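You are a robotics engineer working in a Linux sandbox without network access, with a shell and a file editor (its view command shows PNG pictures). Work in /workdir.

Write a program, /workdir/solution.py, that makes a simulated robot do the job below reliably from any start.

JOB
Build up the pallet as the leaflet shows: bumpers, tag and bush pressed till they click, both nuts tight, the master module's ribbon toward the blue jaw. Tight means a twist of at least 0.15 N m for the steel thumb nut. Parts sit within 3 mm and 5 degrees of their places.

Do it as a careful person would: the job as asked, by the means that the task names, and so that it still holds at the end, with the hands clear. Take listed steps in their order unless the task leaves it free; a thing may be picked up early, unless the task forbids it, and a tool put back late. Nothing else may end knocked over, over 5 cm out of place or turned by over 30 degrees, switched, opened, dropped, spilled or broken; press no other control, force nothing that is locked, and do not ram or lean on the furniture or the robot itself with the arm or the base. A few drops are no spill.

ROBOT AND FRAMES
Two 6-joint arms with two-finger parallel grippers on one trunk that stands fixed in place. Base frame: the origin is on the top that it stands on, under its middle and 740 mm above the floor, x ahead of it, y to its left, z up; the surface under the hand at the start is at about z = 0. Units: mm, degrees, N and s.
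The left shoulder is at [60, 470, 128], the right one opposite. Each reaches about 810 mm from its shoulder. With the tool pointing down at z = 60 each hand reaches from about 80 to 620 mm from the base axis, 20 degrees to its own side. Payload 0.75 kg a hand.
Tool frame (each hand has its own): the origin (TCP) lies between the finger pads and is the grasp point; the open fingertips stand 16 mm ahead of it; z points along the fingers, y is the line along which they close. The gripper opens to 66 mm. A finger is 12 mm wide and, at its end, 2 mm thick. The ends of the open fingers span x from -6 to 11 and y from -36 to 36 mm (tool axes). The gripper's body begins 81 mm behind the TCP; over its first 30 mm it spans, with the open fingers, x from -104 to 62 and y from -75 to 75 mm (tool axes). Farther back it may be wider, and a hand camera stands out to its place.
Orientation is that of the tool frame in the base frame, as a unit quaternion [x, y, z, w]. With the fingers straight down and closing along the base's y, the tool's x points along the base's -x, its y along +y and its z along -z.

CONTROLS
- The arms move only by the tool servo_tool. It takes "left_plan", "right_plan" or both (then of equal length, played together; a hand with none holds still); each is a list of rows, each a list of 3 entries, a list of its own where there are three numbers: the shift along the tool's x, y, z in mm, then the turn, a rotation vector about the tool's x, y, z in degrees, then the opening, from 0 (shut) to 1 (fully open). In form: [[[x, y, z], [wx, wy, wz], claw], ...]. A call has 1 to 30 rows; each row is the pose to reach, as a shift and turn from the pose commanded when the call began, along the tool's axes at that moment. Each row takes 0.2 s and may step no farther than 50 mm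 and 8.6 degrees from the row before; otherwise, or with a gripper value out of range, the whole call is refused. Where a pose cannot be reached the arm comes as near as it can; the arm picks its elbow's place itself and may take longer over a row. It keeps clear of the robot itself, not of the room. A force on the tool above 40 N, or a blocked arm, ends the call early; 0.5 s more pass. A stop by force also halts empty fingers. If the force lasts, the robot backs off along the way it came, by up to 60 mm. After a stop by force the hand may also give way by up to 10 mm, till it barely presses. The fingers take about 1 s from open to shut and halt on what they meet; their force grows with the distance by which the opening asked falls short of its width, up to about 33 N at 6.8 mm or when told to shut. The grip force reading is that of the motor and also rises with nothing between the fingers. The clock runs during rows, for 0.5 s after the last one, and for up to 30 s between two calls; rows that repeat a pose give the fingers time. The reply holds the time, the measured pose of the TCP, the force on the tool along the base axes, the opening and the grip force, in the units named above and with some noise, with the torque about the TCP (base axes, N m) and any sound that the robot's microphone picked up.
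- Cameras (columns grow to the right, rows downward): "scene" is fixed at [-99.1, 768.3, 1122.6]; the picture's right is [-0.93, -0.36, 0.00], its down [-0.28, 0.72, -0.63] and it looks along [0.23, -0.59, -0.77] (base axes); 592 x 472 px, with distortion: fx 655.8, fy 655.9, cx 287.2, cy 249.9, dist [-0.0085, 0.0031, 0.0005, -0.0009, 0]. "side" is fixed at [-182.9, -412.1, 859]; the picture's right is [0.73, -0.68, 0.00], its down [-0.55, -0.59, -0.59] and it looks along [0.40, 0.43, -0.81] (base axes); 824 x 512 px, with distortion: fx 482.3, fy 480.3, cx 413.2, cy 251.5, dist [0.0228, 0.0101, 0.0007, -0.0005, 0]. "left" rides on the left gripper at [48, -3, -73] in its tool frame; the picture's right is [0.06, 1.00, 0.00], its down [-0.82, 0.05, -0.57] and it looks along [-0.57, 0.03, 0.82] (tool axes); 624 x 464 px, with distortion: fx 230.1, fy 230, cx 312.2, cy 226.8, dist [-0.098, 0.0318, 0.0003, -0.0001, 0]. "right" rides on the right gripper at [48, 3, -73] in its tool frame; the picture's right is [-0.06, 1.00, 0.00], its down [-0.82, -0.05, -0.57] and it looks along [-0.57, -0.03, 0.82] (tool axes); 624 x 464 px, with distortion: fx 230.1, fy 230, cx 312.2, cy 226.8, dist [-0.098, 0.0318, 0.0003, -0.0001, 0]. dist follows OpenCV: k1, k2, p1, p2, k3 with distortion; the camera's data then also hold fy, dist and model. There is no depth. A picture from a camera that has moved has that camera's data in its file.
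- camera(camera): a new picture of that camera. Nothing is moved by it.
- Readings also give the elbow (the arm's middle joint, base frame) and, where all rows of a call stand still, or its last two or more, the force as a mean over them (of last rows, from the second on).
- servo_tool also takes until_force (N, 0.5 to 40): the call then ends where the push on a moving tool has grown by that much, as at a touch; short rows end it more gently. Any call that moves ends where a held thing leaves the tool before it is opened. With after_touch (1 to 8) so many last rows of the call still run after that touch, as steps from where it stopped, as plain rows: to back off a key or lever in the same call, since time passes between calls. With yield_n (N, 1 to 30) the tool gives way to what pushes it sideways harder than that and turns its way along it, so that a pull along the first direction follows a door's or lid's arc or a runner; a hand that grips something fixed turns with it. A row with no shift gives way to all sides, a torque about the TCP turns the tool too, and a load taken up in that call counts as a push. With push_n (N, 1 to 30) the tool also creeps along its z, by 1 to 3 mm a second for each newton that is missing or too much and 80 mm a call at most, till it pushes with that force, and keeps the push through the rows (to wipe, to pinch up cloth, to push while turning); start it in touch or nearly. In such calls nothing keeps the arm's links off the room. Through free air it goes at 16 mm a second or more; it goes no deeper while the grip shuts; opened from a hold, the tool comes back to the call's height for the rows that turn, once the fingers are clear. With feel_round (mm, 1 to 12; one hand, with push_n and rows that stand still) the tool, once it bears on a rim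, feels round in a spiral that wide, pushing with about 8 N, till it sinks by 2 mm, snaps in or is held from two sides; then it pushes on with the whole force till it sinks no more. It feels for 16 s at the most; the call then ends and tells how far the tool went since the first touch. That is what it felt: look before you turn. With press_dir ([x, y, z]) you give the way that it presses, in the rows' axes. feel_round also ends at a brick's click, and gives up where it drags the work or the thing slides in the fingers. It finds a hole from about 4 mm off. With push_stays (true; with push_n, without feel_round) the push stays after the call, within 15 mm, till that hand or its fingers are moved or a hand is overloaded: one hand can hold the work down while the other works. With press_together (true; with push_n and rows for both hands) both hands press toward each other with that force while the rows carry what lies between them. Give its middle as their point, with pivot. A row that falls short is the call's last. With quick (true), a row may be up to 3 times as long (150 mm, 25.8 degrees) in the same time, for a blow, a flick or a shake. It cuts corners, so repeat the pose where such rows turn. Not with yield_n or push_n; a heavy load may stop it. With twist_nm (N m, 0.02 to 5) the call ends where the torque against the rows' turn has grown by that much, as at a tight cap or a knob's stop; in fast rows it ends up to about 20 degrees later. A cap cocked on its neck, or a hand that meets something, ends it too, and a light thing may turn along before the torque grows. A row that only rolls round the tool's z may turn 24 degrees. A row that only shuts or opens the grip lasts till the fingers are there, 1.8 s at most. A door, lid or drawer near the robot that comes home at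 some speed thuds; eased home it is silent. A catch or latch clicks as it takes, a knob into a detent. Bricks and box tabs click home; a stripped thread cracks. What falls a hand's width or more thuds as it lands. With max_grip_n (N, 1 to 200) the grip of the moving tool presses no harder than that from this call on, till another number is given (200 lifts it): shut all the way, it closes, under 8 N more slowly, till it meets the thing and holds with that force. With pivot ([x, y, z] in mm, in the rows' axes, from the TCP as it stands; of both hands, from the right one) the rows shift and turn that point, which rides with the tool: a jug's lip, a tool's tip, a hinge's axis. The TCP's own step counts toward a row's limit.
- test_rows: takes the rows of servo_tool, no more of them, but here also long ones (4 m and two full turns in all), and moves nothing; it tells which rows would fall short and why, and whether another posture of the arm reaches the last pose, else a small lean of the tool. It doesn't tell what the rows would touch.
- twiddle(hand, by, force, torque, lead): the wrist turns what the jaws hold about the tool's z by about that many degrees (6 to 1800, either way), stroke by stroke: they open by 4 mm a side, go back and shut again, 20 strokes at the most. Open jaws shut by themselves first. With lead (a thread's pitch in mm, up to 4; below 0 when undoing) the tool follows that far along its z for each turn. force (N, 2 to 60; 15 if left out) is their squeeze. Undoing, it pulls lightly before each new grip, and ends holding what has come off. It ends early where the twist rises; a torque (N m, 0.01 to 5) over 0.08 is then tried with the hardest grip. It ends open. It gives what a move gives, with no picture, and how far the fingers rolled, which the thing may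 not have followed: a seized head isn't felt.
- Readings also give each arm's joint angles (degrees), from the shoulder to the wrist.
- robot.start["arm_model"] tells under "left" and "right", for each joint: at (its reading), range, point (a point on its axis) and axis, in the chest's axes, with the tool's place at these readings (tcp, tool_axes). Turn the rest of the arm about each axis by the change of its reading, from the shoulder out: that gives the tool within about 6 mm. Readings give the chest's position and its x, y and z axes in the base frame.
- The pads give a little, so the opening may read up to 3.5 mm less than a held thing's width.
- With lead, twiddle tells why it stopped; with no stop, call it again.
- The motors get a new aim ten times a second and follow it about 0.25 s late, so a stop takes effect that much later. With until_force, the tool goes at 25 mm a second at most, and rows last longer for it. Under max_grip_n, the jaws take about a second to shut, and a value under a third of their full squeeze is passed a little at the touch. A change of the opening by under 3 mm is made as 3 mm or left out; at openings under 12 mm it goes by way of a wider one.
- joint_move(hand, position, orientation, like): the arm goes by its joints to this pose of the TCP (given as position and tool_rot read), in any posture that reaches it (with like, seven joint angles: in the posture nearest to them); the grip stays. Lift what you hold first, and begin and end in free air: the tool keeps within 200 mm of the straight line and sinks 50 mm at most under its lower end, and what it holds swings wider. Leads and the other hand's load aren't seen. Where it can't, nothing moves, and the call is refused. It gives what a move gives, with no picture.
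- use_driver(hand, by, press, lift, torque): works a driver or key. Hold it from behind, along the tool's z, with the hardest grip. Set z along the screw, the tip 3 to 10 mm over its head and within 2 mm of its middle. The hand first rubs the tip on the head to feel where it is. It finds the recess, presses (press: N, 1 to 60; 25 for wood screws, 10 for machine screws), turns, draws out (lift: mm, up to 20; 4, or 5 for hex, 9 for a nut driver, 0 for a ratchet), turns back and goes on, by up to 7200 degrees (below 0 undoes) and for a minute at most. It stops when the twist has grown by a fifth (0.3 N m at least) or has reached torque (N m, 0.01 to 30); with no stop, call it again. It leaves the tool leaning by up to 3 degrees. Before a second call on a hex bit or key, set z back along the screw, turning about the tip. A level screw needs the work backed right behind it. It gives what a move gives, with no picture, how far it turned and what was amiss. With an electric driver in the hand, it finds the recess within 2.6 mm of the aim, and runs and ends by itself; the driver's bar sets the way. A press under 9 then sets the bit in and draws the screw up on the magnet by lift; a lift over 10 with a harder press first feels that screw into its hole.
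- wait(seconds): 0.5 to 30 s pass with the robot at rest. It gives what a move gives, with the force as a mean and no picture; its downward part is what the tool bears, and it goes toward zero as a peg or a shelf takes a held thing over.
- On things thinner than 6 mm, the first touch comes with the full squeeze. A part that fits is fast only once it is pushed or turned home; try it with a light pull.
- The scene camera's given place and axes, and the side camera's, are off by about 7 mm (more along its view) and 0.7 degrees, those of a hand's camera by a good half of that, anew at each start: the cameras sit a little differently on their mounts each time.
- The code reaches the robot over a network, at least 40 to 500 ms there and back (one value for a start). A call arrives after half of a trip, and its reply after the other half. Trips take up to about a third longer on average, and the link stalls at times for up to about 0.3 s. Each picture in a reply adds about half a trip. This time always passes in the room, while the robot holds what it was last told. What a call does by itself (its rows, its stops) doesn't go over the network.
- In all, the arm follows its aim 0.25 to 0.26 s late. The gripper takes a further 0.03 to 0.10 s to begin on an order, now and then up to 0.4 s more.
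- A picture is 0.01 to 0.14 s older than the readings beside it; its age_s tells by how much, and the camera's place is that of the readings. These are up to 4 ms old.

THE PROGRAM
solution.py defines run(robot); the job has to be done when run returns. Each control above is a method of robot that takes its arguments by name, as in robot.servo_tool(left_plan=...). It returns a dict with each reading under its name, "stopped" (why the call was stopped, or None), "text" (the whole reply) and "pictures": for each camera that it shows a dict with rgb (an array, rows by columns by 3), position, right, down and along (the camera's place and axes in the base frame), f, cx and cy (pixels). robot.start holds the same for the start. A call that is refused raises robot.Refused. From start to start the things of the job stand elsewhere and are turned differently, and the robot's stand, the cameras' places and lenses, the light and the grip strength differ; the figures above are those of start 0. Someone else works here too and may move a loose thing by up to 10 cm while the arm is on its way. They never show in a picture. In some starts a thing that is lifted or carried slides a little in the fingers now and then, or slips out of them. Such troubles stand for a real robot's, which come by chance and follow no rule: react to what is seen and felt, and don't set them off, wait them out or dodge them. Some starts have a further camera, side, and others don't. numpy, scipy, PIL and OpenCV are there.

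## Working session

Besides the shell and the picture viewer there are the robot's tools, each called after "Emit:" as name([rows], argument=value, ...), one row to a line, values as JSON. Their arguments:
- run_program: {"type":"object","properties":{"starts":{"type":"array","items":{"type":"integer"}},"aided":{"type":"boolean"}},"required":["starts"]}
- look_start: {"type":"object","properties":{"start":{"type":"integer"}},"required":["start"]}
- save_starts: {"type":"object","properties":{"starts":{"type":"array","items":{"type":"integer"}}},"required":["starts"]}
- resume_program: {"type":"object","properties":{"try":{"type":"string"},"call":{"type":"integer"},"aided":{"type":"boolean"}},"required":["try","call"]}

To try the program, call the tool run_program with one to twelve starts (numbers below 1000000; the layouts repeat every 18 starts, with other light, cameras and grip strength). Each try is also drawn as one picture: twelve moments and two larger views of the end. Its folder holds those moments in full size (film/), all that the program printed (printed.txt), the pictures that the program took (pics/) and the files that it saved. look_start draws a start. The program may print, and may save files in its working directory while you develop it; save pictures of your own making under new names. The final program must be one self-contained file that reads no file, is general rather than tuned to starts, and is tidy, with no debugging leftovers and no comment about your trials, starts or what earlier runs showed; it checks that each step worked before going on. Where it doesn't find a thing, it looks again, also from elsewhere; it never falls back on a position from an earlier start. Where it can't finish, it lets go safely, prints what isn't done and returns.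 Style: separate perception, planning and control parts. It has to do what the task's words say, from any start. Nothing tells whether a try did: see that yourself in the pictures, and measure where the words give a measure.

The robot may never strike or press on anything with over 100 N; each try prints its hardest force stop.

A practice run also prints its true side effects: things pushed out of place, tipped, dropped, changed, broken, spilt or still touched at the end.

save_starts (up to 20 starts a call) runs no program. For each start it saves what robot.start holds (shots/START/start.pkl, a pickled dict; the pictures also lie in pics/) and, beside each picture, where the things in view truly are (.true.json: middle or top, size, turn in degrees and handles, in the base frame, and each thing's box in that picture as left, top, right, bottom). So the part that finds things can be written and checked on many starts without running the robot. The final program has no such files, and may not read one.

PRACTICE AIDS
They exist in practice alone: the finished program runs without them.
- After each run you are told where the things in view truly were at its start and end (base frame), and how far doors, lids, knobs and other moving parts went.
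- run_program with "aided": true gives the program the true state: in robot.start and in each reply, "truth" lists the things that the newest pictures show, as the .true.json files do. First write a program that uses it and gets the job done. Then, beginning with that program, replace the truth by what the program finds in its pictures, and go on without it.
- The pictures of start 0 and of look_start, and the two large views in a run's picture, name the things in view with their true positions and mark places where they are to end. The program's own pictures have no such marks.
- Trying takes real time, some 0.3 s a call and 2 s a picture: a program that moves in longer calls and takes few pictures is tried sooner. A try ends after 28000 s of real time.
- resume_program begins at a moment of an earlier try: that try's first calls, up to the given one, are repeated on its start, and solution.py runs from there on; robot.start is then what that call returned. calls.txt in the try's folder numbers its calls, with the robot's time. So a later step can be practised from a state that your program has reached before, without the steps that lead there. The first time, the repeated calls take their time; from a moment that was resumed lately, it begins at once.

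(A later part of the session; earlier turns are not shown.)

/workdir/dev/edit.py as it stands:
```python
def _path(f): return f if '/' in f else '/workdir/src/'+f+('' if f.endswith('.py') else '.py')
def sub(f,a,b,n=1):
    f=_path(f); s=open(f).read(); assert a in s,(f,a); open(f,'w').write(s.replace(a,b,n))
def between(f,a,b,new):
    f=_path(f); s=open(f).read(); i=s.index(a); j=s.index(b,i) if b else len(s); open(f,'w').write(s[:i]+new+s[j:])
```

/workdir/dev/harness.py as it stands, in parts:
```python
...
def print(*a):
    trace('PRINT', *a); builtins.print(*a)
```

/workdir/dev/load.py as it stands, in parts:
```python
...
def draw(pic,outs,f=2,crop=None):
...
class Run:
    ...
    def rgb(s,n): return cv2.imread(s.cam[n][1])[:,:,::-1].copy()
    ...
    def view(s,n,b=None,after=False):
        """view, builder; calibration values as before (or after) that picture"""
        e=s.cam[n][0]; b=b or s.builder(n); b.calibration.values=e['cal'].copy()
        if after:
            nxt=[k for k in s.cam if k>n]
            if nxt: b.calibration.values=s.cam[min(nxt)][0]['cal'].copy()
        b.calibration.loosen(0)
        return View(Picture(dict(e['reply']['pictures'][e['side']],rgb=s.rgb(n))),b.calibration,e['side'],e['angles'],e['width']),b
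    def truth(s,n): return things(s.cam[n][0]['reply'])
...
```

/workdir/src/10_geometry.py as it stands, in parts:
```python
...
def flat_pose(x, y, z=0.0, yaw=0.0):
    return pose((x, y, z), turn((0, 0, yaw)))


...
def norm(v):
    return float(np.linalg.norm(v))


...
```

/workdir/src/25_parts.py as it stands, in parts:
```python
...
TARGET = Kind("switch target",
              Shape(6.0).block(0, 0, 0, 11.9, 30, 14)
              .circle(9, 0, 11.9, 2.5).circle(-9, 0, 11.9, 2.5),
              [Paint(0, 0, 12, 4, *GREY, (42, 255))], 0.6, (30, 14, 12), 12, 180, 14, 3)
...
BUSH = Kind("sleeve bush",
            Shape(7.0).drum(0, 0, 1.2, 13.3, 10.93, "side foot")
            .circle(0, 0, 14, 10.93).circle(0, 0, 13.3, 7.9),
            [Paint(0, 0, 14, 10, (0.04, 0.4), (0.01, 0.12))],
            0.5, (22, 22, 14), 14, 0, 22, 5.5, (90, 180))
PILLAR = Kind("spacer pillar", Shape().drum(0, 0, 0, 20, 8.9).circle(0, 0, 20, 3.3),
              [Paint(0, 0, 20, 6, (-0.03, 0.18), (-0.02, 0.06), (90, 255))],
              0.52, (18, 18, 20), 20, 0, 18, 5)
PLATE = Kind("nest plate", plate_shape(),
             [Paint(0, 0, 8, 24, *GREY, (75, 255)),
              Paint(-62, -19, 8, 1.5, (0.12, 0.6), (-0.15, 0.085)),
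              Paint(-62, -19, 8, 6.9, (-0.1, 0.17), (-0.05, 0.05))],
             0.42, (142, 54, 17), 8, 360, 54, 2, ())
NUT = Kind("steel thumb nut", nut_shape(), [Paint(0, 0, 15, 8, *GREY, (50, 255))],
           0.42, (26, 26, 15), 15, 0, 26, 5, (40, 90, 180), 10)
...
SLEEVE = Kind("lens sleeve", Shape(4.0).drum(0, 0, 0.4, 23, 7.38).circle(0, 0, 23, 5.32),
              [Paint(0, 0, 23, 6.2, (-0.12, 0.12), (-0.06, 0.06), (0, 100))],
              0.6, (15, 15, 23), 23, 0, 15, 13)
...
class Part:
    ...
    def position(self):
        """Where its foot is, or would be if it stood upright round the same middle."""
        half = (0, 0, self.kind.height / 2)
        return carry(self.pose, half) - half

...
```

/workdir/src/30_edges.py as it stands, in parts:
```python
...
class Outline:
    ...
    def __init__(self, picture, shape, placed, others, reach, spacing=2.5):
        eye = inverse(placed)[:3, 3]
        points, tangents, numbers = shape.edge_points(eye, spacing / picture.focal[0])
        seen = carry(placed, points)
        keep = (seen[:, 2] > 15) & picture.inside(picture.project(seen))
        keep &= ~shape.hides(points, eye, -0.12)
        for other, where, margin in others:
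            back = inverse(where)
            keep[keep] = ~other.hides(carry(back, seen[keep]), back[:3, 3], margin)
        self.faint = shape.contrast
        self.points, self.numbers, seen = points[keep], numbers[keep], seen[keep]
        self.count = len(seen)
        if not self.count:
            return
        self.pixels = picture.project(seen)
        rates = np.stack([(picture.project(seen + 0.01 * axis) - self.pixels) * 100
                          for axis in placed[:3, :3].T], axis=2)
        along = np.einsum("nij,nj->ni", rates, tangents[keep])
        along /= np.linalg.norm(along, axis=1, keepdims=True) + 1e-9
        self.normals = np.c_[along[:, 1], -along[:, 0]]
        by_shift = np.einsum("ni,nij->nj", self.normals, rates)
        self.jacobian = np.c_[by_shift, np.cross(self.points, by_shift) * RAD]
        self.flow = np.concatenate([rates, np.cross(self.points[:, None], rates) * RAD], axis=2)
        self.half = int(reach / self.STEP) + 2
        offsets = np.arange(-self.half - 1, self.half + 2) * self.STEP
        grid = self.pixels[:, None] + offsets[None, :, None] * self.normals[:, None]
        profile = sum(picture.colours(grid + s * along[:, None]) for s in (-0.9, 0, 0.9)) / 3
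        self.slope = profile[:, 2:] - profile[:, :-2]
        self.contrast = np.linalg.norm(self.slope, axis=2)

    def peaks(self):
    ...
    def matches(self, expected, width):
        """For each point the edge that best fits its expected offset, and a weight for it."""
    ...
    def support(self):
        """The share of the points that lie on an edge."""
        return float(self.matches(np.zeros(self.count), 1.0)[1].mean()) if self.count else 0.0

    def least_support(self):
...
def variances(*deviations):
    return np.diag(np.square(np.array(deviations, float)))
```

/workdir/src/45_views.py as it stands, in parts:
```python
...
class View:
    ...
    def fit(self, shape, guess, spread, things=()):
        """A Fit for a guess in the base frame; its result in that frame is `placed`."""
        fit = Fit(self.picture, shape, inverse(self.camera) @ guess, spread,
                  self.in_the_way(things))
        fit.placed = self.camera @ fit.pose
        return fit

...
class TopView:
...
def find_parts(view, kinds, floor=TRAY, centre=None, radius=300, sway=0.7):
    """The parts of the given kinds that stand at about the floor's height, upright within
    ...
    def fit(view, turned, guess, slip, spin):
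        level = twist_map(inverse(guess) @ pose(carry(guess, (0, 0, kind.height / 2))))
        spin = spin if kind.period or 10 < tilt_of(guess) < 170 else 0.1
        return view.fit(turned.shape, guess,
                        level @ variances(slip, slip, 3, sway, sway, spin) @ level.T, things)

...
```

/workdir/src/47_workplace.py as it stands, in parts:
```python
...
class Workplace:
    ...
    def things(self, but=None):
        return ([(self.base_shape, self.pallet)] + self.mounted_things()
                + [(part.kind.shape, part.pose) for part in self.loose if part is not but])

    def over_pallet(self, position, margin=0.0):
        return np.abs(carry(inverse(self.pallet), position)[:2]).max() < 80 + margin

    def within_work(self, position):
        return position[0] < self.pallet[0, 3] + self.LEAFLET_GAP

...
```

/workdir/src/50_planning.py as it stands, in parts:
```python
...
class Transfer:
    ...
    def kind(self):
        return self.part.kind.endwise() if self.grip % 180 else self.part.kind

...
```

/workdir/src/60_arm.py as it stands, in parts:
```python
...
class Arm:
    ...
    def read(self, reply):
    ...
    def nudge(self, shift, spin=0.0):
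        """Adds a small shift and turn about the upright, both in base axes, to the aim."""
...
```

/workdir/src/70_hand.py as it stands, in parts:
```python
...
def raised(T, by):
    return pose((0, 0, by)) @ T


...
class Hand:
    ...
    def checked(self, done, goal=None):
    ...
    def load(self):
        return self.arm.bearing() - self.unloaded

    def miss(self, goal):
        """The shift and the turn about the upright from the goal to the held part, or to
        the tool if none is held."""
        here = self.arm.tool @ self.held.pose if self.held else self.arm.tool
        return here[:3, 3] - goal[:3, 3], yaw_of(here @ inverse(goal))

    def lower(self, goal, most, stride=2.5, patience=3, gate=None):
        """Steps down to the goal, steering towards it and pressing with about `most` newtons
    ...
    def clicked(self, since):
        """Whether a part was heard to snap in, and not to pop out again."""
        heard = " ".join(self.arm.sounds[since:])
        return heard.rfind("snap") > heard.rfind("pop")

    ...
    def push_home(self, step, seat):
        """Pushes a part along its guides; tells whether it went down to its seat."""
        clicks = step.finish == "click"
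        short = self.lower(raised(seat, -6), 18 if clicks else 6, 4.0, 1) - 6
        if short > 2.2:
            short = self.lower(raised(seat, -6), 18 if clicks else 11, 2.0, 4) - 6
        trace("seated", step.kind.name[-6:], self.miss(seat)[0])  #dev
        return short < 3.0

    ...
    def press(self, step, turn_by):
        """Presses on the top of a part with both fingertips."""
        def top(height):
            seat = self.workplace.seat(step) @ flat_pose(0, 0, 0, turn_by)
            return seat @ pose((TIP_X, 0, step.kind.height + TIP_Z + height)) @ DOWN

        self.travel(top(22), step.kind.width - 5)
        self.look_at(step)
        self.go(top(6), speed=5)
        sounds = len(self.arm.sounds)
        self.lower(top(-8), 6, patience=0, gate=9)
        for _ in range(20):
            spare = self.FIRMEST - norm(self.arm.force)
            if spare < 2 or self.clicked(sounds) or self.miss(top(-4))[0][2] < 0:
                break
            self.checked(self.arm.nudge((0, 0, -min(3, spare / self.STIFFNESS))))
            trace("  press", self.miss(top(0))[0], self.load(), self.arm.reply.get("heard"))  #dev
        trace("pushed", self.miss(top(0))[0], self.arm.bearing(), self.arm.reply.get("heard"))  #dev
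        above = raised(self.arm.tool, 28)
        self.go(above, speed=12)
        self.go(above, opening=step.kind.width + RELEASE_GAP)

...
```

```bash
cd /workdir; cat > /tmp/v16.py <<'E'
exec(open('/workdir/dev/load.py').read())
import re
half=int(sys.argv[1])
rows=[]
ds=sorted(glob.glob('/workdir/runs/05[012]_start*'))[half::2]
for d in ds:
    d=os.path.basename(d)
    try: R=Run(d)
    except Exception as e: continue
    P=[t for t in things(R.log[[i for i,e in enumerate(R.log) if e['call']=='camera'][0]]['reply'])]
    ns=[n for n,l in R.lines if ' found ' in l][:8]+[n for n,l in R.lines if 'again spacer' in l]
    for n in ns:
        if n not in R.cam: continue
        v,b=R.view(n,after=True)
        T=[np.array(t.get('middle',t.get('top'))) for t in R.truth(n) if 'pillar' in t['name']]
        for c in (9,6,4.5):
            PILLAR.shape.contrast=c; PILLAR.least=0.4
            ps=[p for p in find_parts(v,[PILLAR]) if not b.workplace.over_pallet(p.position) and b.workplace.within_work(p.position)]
            for p in ps:
                dist=min([norm(p.position[:2]-t[:2]) for t in T]+[99])
                near=min([(norm(p.position[:2]-np.array(t.get('middle',t.get('top')))[:2]),t['name']) for t in R.truth(n)]+[(99,'')])
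                rows.append((d,n,c,dist,p.support,near,p.position))
pickle.dump(rows,open('/tmp/prow%d.pkl'%half,'wb')); print(len(rows))
E
(OMP_NUM_THREADS=1 timeout 500 python3 /tmp/v16.py 0 & OMP_NUM_THREADS=1 timeout 500 python3 /tmp/v16.py 1; wait) 2>&1 | tail
```

```text
Traceback (most recent call last):
  File "/tmp/v16.py", line 20, in <module>
    dist=min([norm(p.position[:2]-t[:2]) for t in T]+[99])
                                  ~^^^^
IndexError: too many indices for array: array is 0-dimensional, but 1 were indexed
Traceback (most recent call last):
  File "/tmp/v16.py", line 20, in <module>
    dist=min([norm(p.position[:2]-t[:2]) for t in T]+[99])
                                  ~^^^^
IndexError: too many indices for array: array is 0-dimensional, but 1 were indexed
```

```bash
cd /workdir; OMP_NUM_THREADS=1 python3 - <<'E'
exec(open('/workdir/dev/load.py').read())
R=Run('052_start168'); print(R.truth(354)[:3])
E
```

```text
[{'name': 'switch target', 'centre': [217.0, 74.0, 20.0], 'size': [30.0, 14.0, 12.0], 'yaw': 89.0, 'tilt': 0, 'foot_top_z': [14.0, 26.0]}, {'name': 'spacer pillar', 'centre': [275.0, 158.0, 24.0], 'size': [18.0, 18.0, 20.0], 'yaw': -90.0, 'tilt': 0, 'foot_top_z': [14.0, 34.0]}, {'name': 'spacer pillar', 'centre': [313.0, -276.0, 14.0], 'size': [18.0, 18.0, 20.0], 'yaw': -65.0, 'tilt': 0, 'foot_top_z': [4.0, 24.0]}]
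```

```bash
cd /workdir; sed -i "s/t.get('middle',t.get('top'))/t.get('centre',[999,999,999])/g" /tmp/v16.py
(OMP_NUM_THREADS=1 timeout 500 python3 /tmp/v16.py 0 & OMP_NUM_THREADS=1 timeout 500 python3 /tmp/v16.py 1; wait) 2>&1 | tail
cat > /tmp/v17.py <<'E'
import pickle,numpy as np
rows=pickle.load(open('/tmp/prow0.pkl','rb'))+pickle.load(open('/tmp/prow1.pkl','rb'))
for c in (9,6,4.5):
    tp=np.array([r[4] for r in rows if r[2]==c and r[3]<9]); fp=[r for r in rows if r[2]==c and r[3]>=9]
    print(c,len(tp),np.percentile(tp,[0,2,5,10,25,50]).round(2),'n>.52',(tp>.52).sum(),'FP',len(fp),[(r[0][-3:],r[1],round(r[4],2),r[5][1][-6:],round(r[5][0])) for r in sorted(fp,key=lambda r:-r[4])[:8]])
    print('   168:',[(r[1],round(r[4],2)) for r in rows if r[2]==c and r[3]<9 and r[0]=='052_start168'])
E
python3 /tmp/v17.py
```

```text
690
716
9 405 [0.42 0.48 0.54 0.6  0.71 0.81] n>.52 388 FP 42 [('180', 19, 0.84, 'pillar', 11), ('180', 15, 0.8, 'pillar', 11), ('180', 21, 0.79, 'pillar', 10), ('168', 17, 0.78, 'pillar', 9), ('168', 17, 0.76, 'pillar', 10), ('168', 326, 0.74, 'pillar', 9), ('168', 318, 0.74, 'pillar', 9), ('162', 21, 0.68, 'pillar', 11)]
   168: [(15, 0.77), (21, 0.83), (35, 0.42), (39, 0.54), (41, 0.44), (436, 0.44), (440, 0.61), (442, 0.78)]
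6 406 [0.41 0.53 0.61 0.66 0.79 0.85] n>.52 399 FP 61 [('180', 19, 0.88, 'pillar', 11), ('168', 17, 0.84, 'pillar', 9), ('180', 15, 0.84, 'pillar', 11), ('180', 21, 0.83, 'pillar', 10), ('168', 17, 0.81, 'pillar', 10), ('168', 326, 0.81, 'pillar', 9), ('168', 318, 0.81, 'pillar', 9), ('162', 21, 0.77, 'pillar', 11)]
   168: [(15, 0.85), (21, 0.87), (35, 0.47), (39, 0.53), (41, 0.49), (432, 0.41), (436, 0.46), (440, 0.63), (442, 0.8)]
4.5 409 [0.4  0.52 0.64 0.69 0.81 0.86] n>.52 401 FP 83 [('180', 19, 0.89, 'pillar', 11), ('168', 17, 0.86, 'pillar', 9), ('180', 15, 0.85, 'pillar', 11), ('180', 21, 0.84, 'pillar', 10), ('168', 326, 0.84, 'pillar', 9), ('168', 17, 0.83, 'pillar', 10), ('168', 318, 0.83, 'pillar', 9), ('150', 17, 0.81, 'pillar', 10)]
   168: [(15, 0.87), (21, 0.87), (35, 0.48), (37, 0.4), (39, 0.53), (41, 0.52), (354, 0.41), (432, 0.42), (436, 0.48), (440, 0.64), (442, 0.81)]
```

```bash
cd /workdir; OMP_NUM_THREADS=1 python3 - <<'E'
exec(open('/workdir/dev/load.py').read())
R=Run('052_start168'); ims=[]
for n in (35,37,39,41,354,432,436,440):
    v,b=R.view(n,after=True)
    PILLAR.least=0.3
    ps=find_parts(v,[PILLAR],centre=np.array([315,-282,0.]),radius=30)
    f=v.fit(PILLAR.shape,ps[0].pose if ps else flat_pose(315.5,-281,4,0),variances(3,3,2,.7,.7,.1))
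    c=f.outline.pixels.mean(0).astype(int)
    print(n,len(ps),f.support,f.count,f.placed[:3,3], v.picture.smooth[c[1],c[0]-30:c[0]+30:3,2].astype(int))
    x0,y0=max(c[0]-35,0),max(c[1]-35,0)
    a=draw(v.picture,[f.outline],5,(x0,y0,x0+70,y0+70)); b_=draw(v.picture,[],5,(x0,y0,x0+70,y0+70))
    ims.append(np.vstack([a,b_]))
im=np.hstack([cv2.resize(i,(240,480)) for i in ims]); cv2.imwrite('/tmp/a.png',im[:,:,::-1])
E
```

```text
35 1 0.47604324735731995 41 [ 317.44 -279.85    8.77] [253 254 254 252 250 238 237 254 252 153 143 250 254 234 215 195 216 233 244 251]
37 1 0.38602753326036304 39 [ 317.9  -279.41    5.83] [ 85  92  92  92 130 240 227 234 253 253 252 254 246 203 209 225 240 248 252 254]
39 1 0.5854809962482265 39 [ 312.4  -276.56   14.09] [254 231 215 234 237 231 220 209 253 252 252 253 240 190 194 215 226 236 242 242]
41 1 0.5025079720252416 52 [ 316.36 -277.97    9.7 ] [254 254 254 253 245 245 254 253 241 196 247 254 254 240 220 191 197 217 231 241]
354 1 0.38143328139783167 63 [ 315.86 -279.68    8.14] [254 254 254 253 254 254 254 254 254 243 179 215 251 253 253 216 228 247 254 254]
432 1 0.41914037754164624 68 [ 316.57 -280.75    5.02] [254 254 254 254 254 254 254 254 254 243 149 196 250 254 254 222 173 192 214 225]
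436 1 0.46385158321482983 68 [ 314.76 -280.24    8.14] [253 254 254 255 253 251 254 254 253 240 152 191 251 254 254 240 195 214 226 232]
440 1 0.629132651311927 69 [ 314.6  -281.01    8.68] [250 243 233 218 199 194 251 254 253 236 169 235 251 254 254 215 206 215 224 229]
```

View /tmp/a.png

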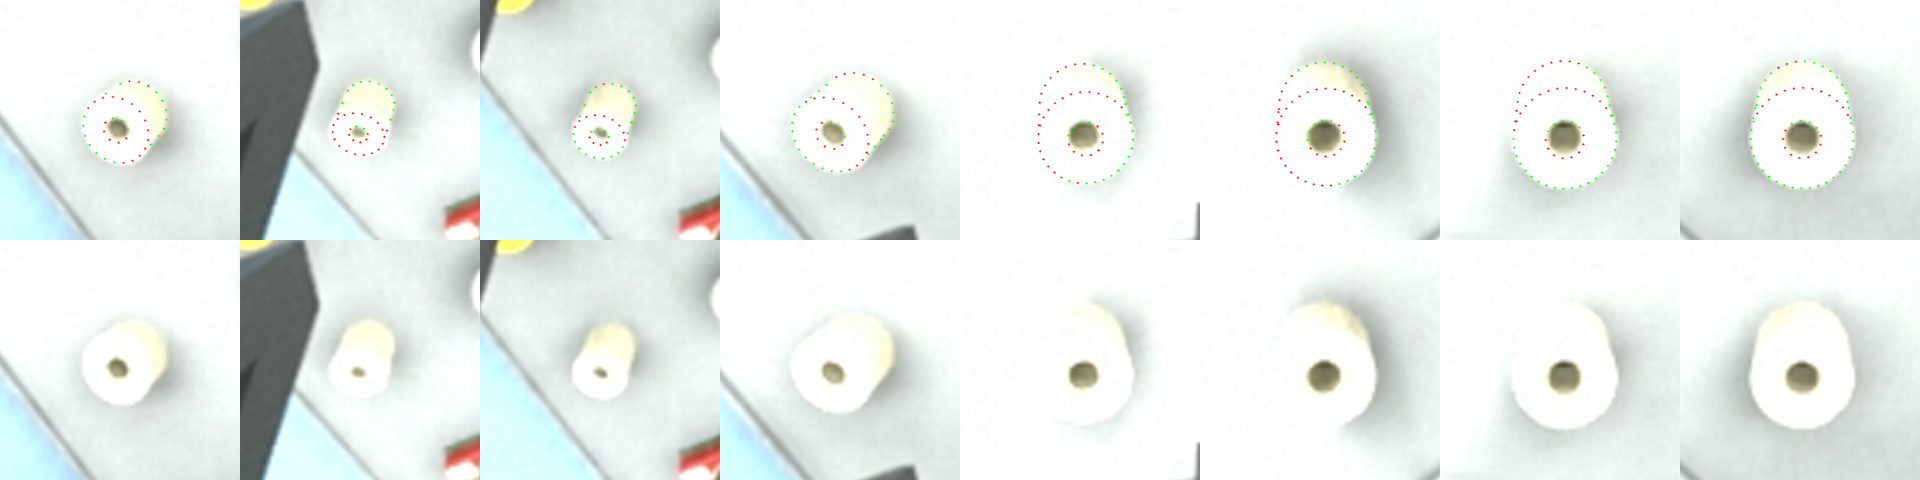

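```bash
cd /workdir; cp -r src /tmp/src_052; python3 - <<'E'
exec(open('dev/edit.py').read())
sub('src/30_edges.py','''        self.slope = profile[:, 2:] - profile[:, :-2]
        self.contrast = np.linalg.norm(self.slope, axis=2)
''','''        self.contrast = np.linalg.norm(profile[:, 2:] - profile[:, :-2], axis=2)
        self.blown_out = profile[:, np.abs(offsets) <= 1].min(axis=(1, 2)) > 245
''')
sub('src/30_edges.py','''        """The share of the points that lie on an edge."""
        return float(self.matches(np.zeros(self.count), 1.0)[1].mean()) if self.count else 0.0
''','''        """The share of the points that lie on an edge. Where the picture is blown out, the
        lack of one counts for less."""
        if not self.count:
            return 0.0
        weight = self.matches(np.zeros(self.count), 1.0)[1]
        return float(weight.sum() / (self.count - BLOWN * (1 - weight) @ self.blown_out))
''')
E
grep -n "\.slope" src/*.py dev/*.py | head
cat > /tmp/v16.py <<'E'
exec(open('/workdir/dev/load.py').read())
import re
half=int(sys.argv[1])
rows=[]
ds=sorted(glob.glob('/workdir/runs/05[012]_start*')+glob.glob('/workdir/runs/04[5689]_start*'))
L=[]
for d in ds[half::2]:
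    d=os.path.basename(d)
    try: R=Run(d)
    except Exception as e: continue
    ns=[n for n,l in R.lines if ' found ' in l][:8]+[n for n,l in R.lines if 'again spacer' in l or 'again steel' in l]
    ns=[n for n in ns if n in R.cam and (R.rgb(n)[:200].min(2)>248).mean()>0.04]
    L.append((d,len(ns)))
    for n in ns:
        v,b=R.view(n,after=True)
        for c in (0,0.65):
            BLOWN=c
            ps=[p for p in find_parts(v,[PILLAR,NUT,TARGET,BUSH,PLATE,SLEEVE]) if not b.workplace.over_pallet(p.position) and b.workplace.within_work(p.position)]
            for p in ps:
                near=min([(norm(p.position[:2]-np.array(t['centre'])[:2]),t['name']) for t in R.truth(n) if 'centre' in t]+[(99,'')])
                rows.append((d,n,c,p.kind.name,p.support,near,p.position))
pickle.dump(rows,open('/tmp/prow%d.pkl'%half,'wb')); print(len(rows),[l for l in L if l[1]])
E
(OMP_NUM_THREADS=1 timeout 550 python3 /tmp/v16.py 0 & OMP_NUM_THREADS=1 timeout 550 python3 /tmp/v16.py 1; wait) 2>&1 | tail
cat > /tmp/v17.py <<'E'
import pickle,numpy as np
rows=pickle.load(open('/tmp/prow0.pkl','rb'))+pickle.load(open('/tmp/prow1.pkl','rb'))
for k in sorted({r[3] for r in rows}):
  for c in (0,0.65):
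    ok=lambda r:r[5][0]<14 and k.split()[-1] in r[5][1]
    tp=np.array([r[4] for r in rows if r[2]==c and r[3]==k and ok(r)]); fp=[r for r in rows if r[2]==c and r[3]==k and not ok(r)]
    print(k,c,len(tp),np.percentile(tp,[0,10,25,50]).round(2) if len(tp) else '','FP',len(fp),[(r[0][-3:],r[1],round(r[4],2),r[5][1][-6:],round(r[5][0])) for r in sorted(fp,key=lambda r:-r[4])[:6]])
E
python3 /tmp/v17.py
```

```text
dev/ba.py:18:            J[:,n]=-np.sign(o.slope[np.arange(o.count),idx].sum(1))*0   # bias toward the dark side
dev/final_043.py:636:        self.slope = profile[:, 2:] - profile[:, :-2]
dev/final_043.py:637:        self.contrast = np.linalg.norm(self.slope, axis=2)
179 [('045_start121', 2), ('045_start125', 1), ('049_start125', 6), ('051_start160', 2), ('051_start168', 8), ('051_start170', 2), ('052_start168', 11), ('052_start173', 7), ('052_start181', 1)]
183 [('045_start124', 1), ('045_start128', 6), ('046_start130', 9), ('046_start132', 7), ('048_start138', 1), ('048_start142', 4), ('050_start149', 8), ('050_start151', 3), ('050_start155', 8)]
lens sleeve 0 20 [0.64 0.65 0.7  0.79] FP 0 []
lens sleeve 0.65 20 [0.64 0.65 0.7  0.79] FP 0 []
nest plate 0 25 [0.44 0.56 0.68 0.76] FP 0 []
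nest plate 0.65 25 [0.44 0.56 0.68 0.76] FP 1 [('168', 432, 0.46, 'pillar', 12)]
sleeve bush 0 4 [0.7  0.7  0.71 0.72] FP 0 []
sleeve bush 0.65 4 [0.7  0.7  0.71 0.72] FP 0 []
spacer pillar 0 39 [0.54 0.56 0.6  0.68] FP 1 [('168', 39, 0.53, 'module', 2)]
spacer pillar 0.65 43 [0.54 0.56 0.6  0.68] FP 1 [('168', 39, 0.53, 'module', 2)]
steel thumb nut 0 74 [0.44 0.54 0.57 0.62] FP 9 [('149', 17, 0.62, 'ta tag', 5), ('149', 19, 0.61, 'ta tag', 4), ('168', 41, 0.6, 'bumper', 7), ('168', 41, 0.58, 'bumper', 7), ('173', 15, 0.54, 'ta tag', 5), ('130', 19, 0.49, 'ta tag', 3)]
steel thumb nut 0.65 75 [0.44 0.55 0.57 0.63] FP 9 [('149', 17, 0.62, 'ta tag', 5), ('149', 19, 0.61, 'ta tag', 4), ('168', 41, 0.6, 'bumper', 7), ('168', 41, 0.58, 'bumper', 7), ('173', 15, 0.54, 'ta tag', 5), ('130', 19, 0.49, 'ta tag', 3)]
switch target 0 4 [0.64 0.65 0.67 0.71] FP 0 []
switch target 0.65 8 [0.64 0.64 0.65 0.67] FP 0 []
```

```bash
cd /workdir; python3 - <<'E'
exec(open('dev/edit.py').read())
sub('src/30_edges.py','''        return float(weight.sum() / (self.count - BLOWN * (1 - weight) @ self.blown_out))
''','''        excused = min(0.7 * (1 - weight) @ self.blown_out, 0.22 * self.count)
        return float(weight.sum() / (self.count - excused))
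''')
sub('src/70_hand.py','''        short = self.lower(raised(seat, -6), 18 if clicks else 6, 4.0, 1) - 6
        if short > 2.2:
            short = self.lower(raised(seat, -6), 18 if clicks else 11, 2.0, 4) - 6
''','''        before, short = np.inf, self.lower(raised(seat, -6), 18 if clicks else 6, 4.0, 1) - 6
        while 2.2 < short < before - 1.5:       # harder, and on for as long as it sinks
            before, short = short, self.lower(raised(seat, -6), 18 if clicks else 11, 2.0, 4) - 6
''')
E
grep -n -A22 "finish sleeve bush" runs/052_start174/trace.txt | cut -c1-150 | head -70
```

```text
191:260 ===== left finish sleeve bush at (0, 58)
192-266   low [-0.7 1.7 10.8 -0.2] 0.00 10.73 
193-267   low [-0.4 1.6 9.7 -0.1] 2.63 9.64 
194-268   low [-0.0 0.6 9.8 0.2] 3.21 9.79 
195-269   low [0.3 0.3 9.6 0.2] 4.38 11.01 
196-270   low [0.6 0.0 9.6 0.1] 5.28 11.81 
197-271   press [0.9 -0.2 1.5] 6.42 None
198-272   press [1.3 -0.8 0.9] 11.05 None
199-273   press [1.5 -1.1 0.8] 15.00 None
200-274   press [1.6 -1.2 0.7] 18.10 None
201-275   press [1.8 -1.5 0.5] 22.16 None
202-276   press [2.0 -1.8 0.5] 24.99 None
203-277   press [2.1 -1.9 0.4] 26.32 None
204-278   press [2.2 -1.9 0.3] 28.28 None
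205-279   press [2.3 -2.0 0.2] 30.70 None
206-280   press [2.2 -2.2 0.2] 35.66 None
207-280 pushed [2.2 -2.2 0.2] 38.07 None
208-283 at seat ((0.69 95 [-0.3 0.6 1.0 2.4 0.4 -0.0]) (0.70 115 [-0.7 -1.5 4.2 -0.3 3.4 -0.0]))
209-283 TRUTH [1.4 -1.9] (15.00 29.00) 0 -105.00
210-283 PRINT Trying again: the sleeve bush at (0, 58) doesn't click
211-283 STATE
212:283 ===== right finish sleeve bush at (0, 58)
213-289   low [0.1 -0.8 10.7 -0.3] 0.00 4.40 
214-290   low [0.6 -0.5 9.6 0.1] 2.98 5.82 
215-291   low [0.6 -0.4 9.5 0.2] 5.00 7.23 
216-292   press [0.7 -0.4 1.5] 8.41 None
217-293   press [0.7 -0.2 1.4] 14.57 None
218-294   press [0.8 -0.1 1.3] 17.94 None
219-295   press [0.8 -0.1 1.3] 18.87 None
220-296   press [0.8 -0.2 1.2] 21.54 None
221-297   press [0.3 -0.1 0.5] 25.17 snap
222-297 pushed [0.3 -0.1 0.5] 27.61 snap
223-300 at seat ((0.72 89 [0.1 0.5 -0.1 2.5 -0.2 0.0]) (0.39 119 [-0.7 -4.9 7.7 2.3 0.1 0.0]))
224-300 TRUTH [1.2 -1.9] (14.00 28.00) 0 -104.00
225-300 STATE
226-300 ===== right spacer pillar at (58, 0) [235.9 -360.8 3.0] 8.66
227-303 again spacer pillar 0.85 69 [-0.6 0.1 0.5 -0.6 0.1 -0.0]
228-305 again spacer pillar 0.82 95 [0.0 -0.1 0.1 -0.1 0.2 -0.0]
229-306   low [0.7 0.3 3.2 0.1] 0.00 2.92 
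230-307   low [-0.4 0.1 0.8 0.1] -1.01 3.04 
231-308   low [-0.1 0.0 -0.4 -0.1] -1.17 3.24 
232-309 closed 16.70 [-0.5 -0.1 0.1 -0.0 -0.0 0.2]
233-312 held (0.70 0.71) 95 [-0.5 -0.0 -0.1 -0.1 -1.4 -0.0]
234-315 still 0.69 0.70
```

```bash
cd /workdir; python3 - <<'E'
exec(open('dev/edit.py').read())
sub('src/70_hand.py','''            spare = self.FIRMEST - norm(self.arm.force)
            if spare < 2 or self.clicked(sounds) or self.miss(top(-4))[0][2] < 0:
                break
            self.checked(self.arm.nudge((0, 0, -min(3, spare / self.STIFFNESS))))
''','''            (x, y, height), _ = self.miss(top(-4))
            spare = self.FIRMEST - norm(self.arm.force)
            if spare < 2 or height < 0 or self.clicked(sounds):
                break
            self.checked(self.arm.nudge((-x / 2, -y / 2, -min(3, spare / self.STIFFNESS))))
''')
E
awk 'length>100 && !/#dev/' src/*.py; dev/build.sh dev/harness.py; cat dev/summ.py | head -40
```

```text
import sys,re,glob,numpy as np
for d in sorted(glob.glob('/workdir/runs/'+sys.argv[1]+'*')):
    L=[l.rstrip() for l in open(d+'/trace.txt') if l[0].isdigit()]
    seg=[(int(l.split()[0]),l) for l in L if '=====' in l]+[(int(L[-1].split()[0]),'')]
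    out=[]
    for (a,l),(b,_) in zip(seg,seg[1:]):
        name=re.sub(r'\d+ ===== (.)\w+ ','\\1:',l); name=re.sub(r'\[.*','',name).replace(' at ','').replace('steel thumb ','').replace('corner ','').replace('(relay','relay')
        n=b-a; lim=75 if 'finish' in l and 'nut' in l else 55
        if n>lim: out.append('%s %d@%d'%(name,n,a))
    print(d.split('/')[-1],'relays',sum('relay' in l for _,l in seg),'presses',sum('finish' in l and 'nut' not in l for _,l in seg),out)
```

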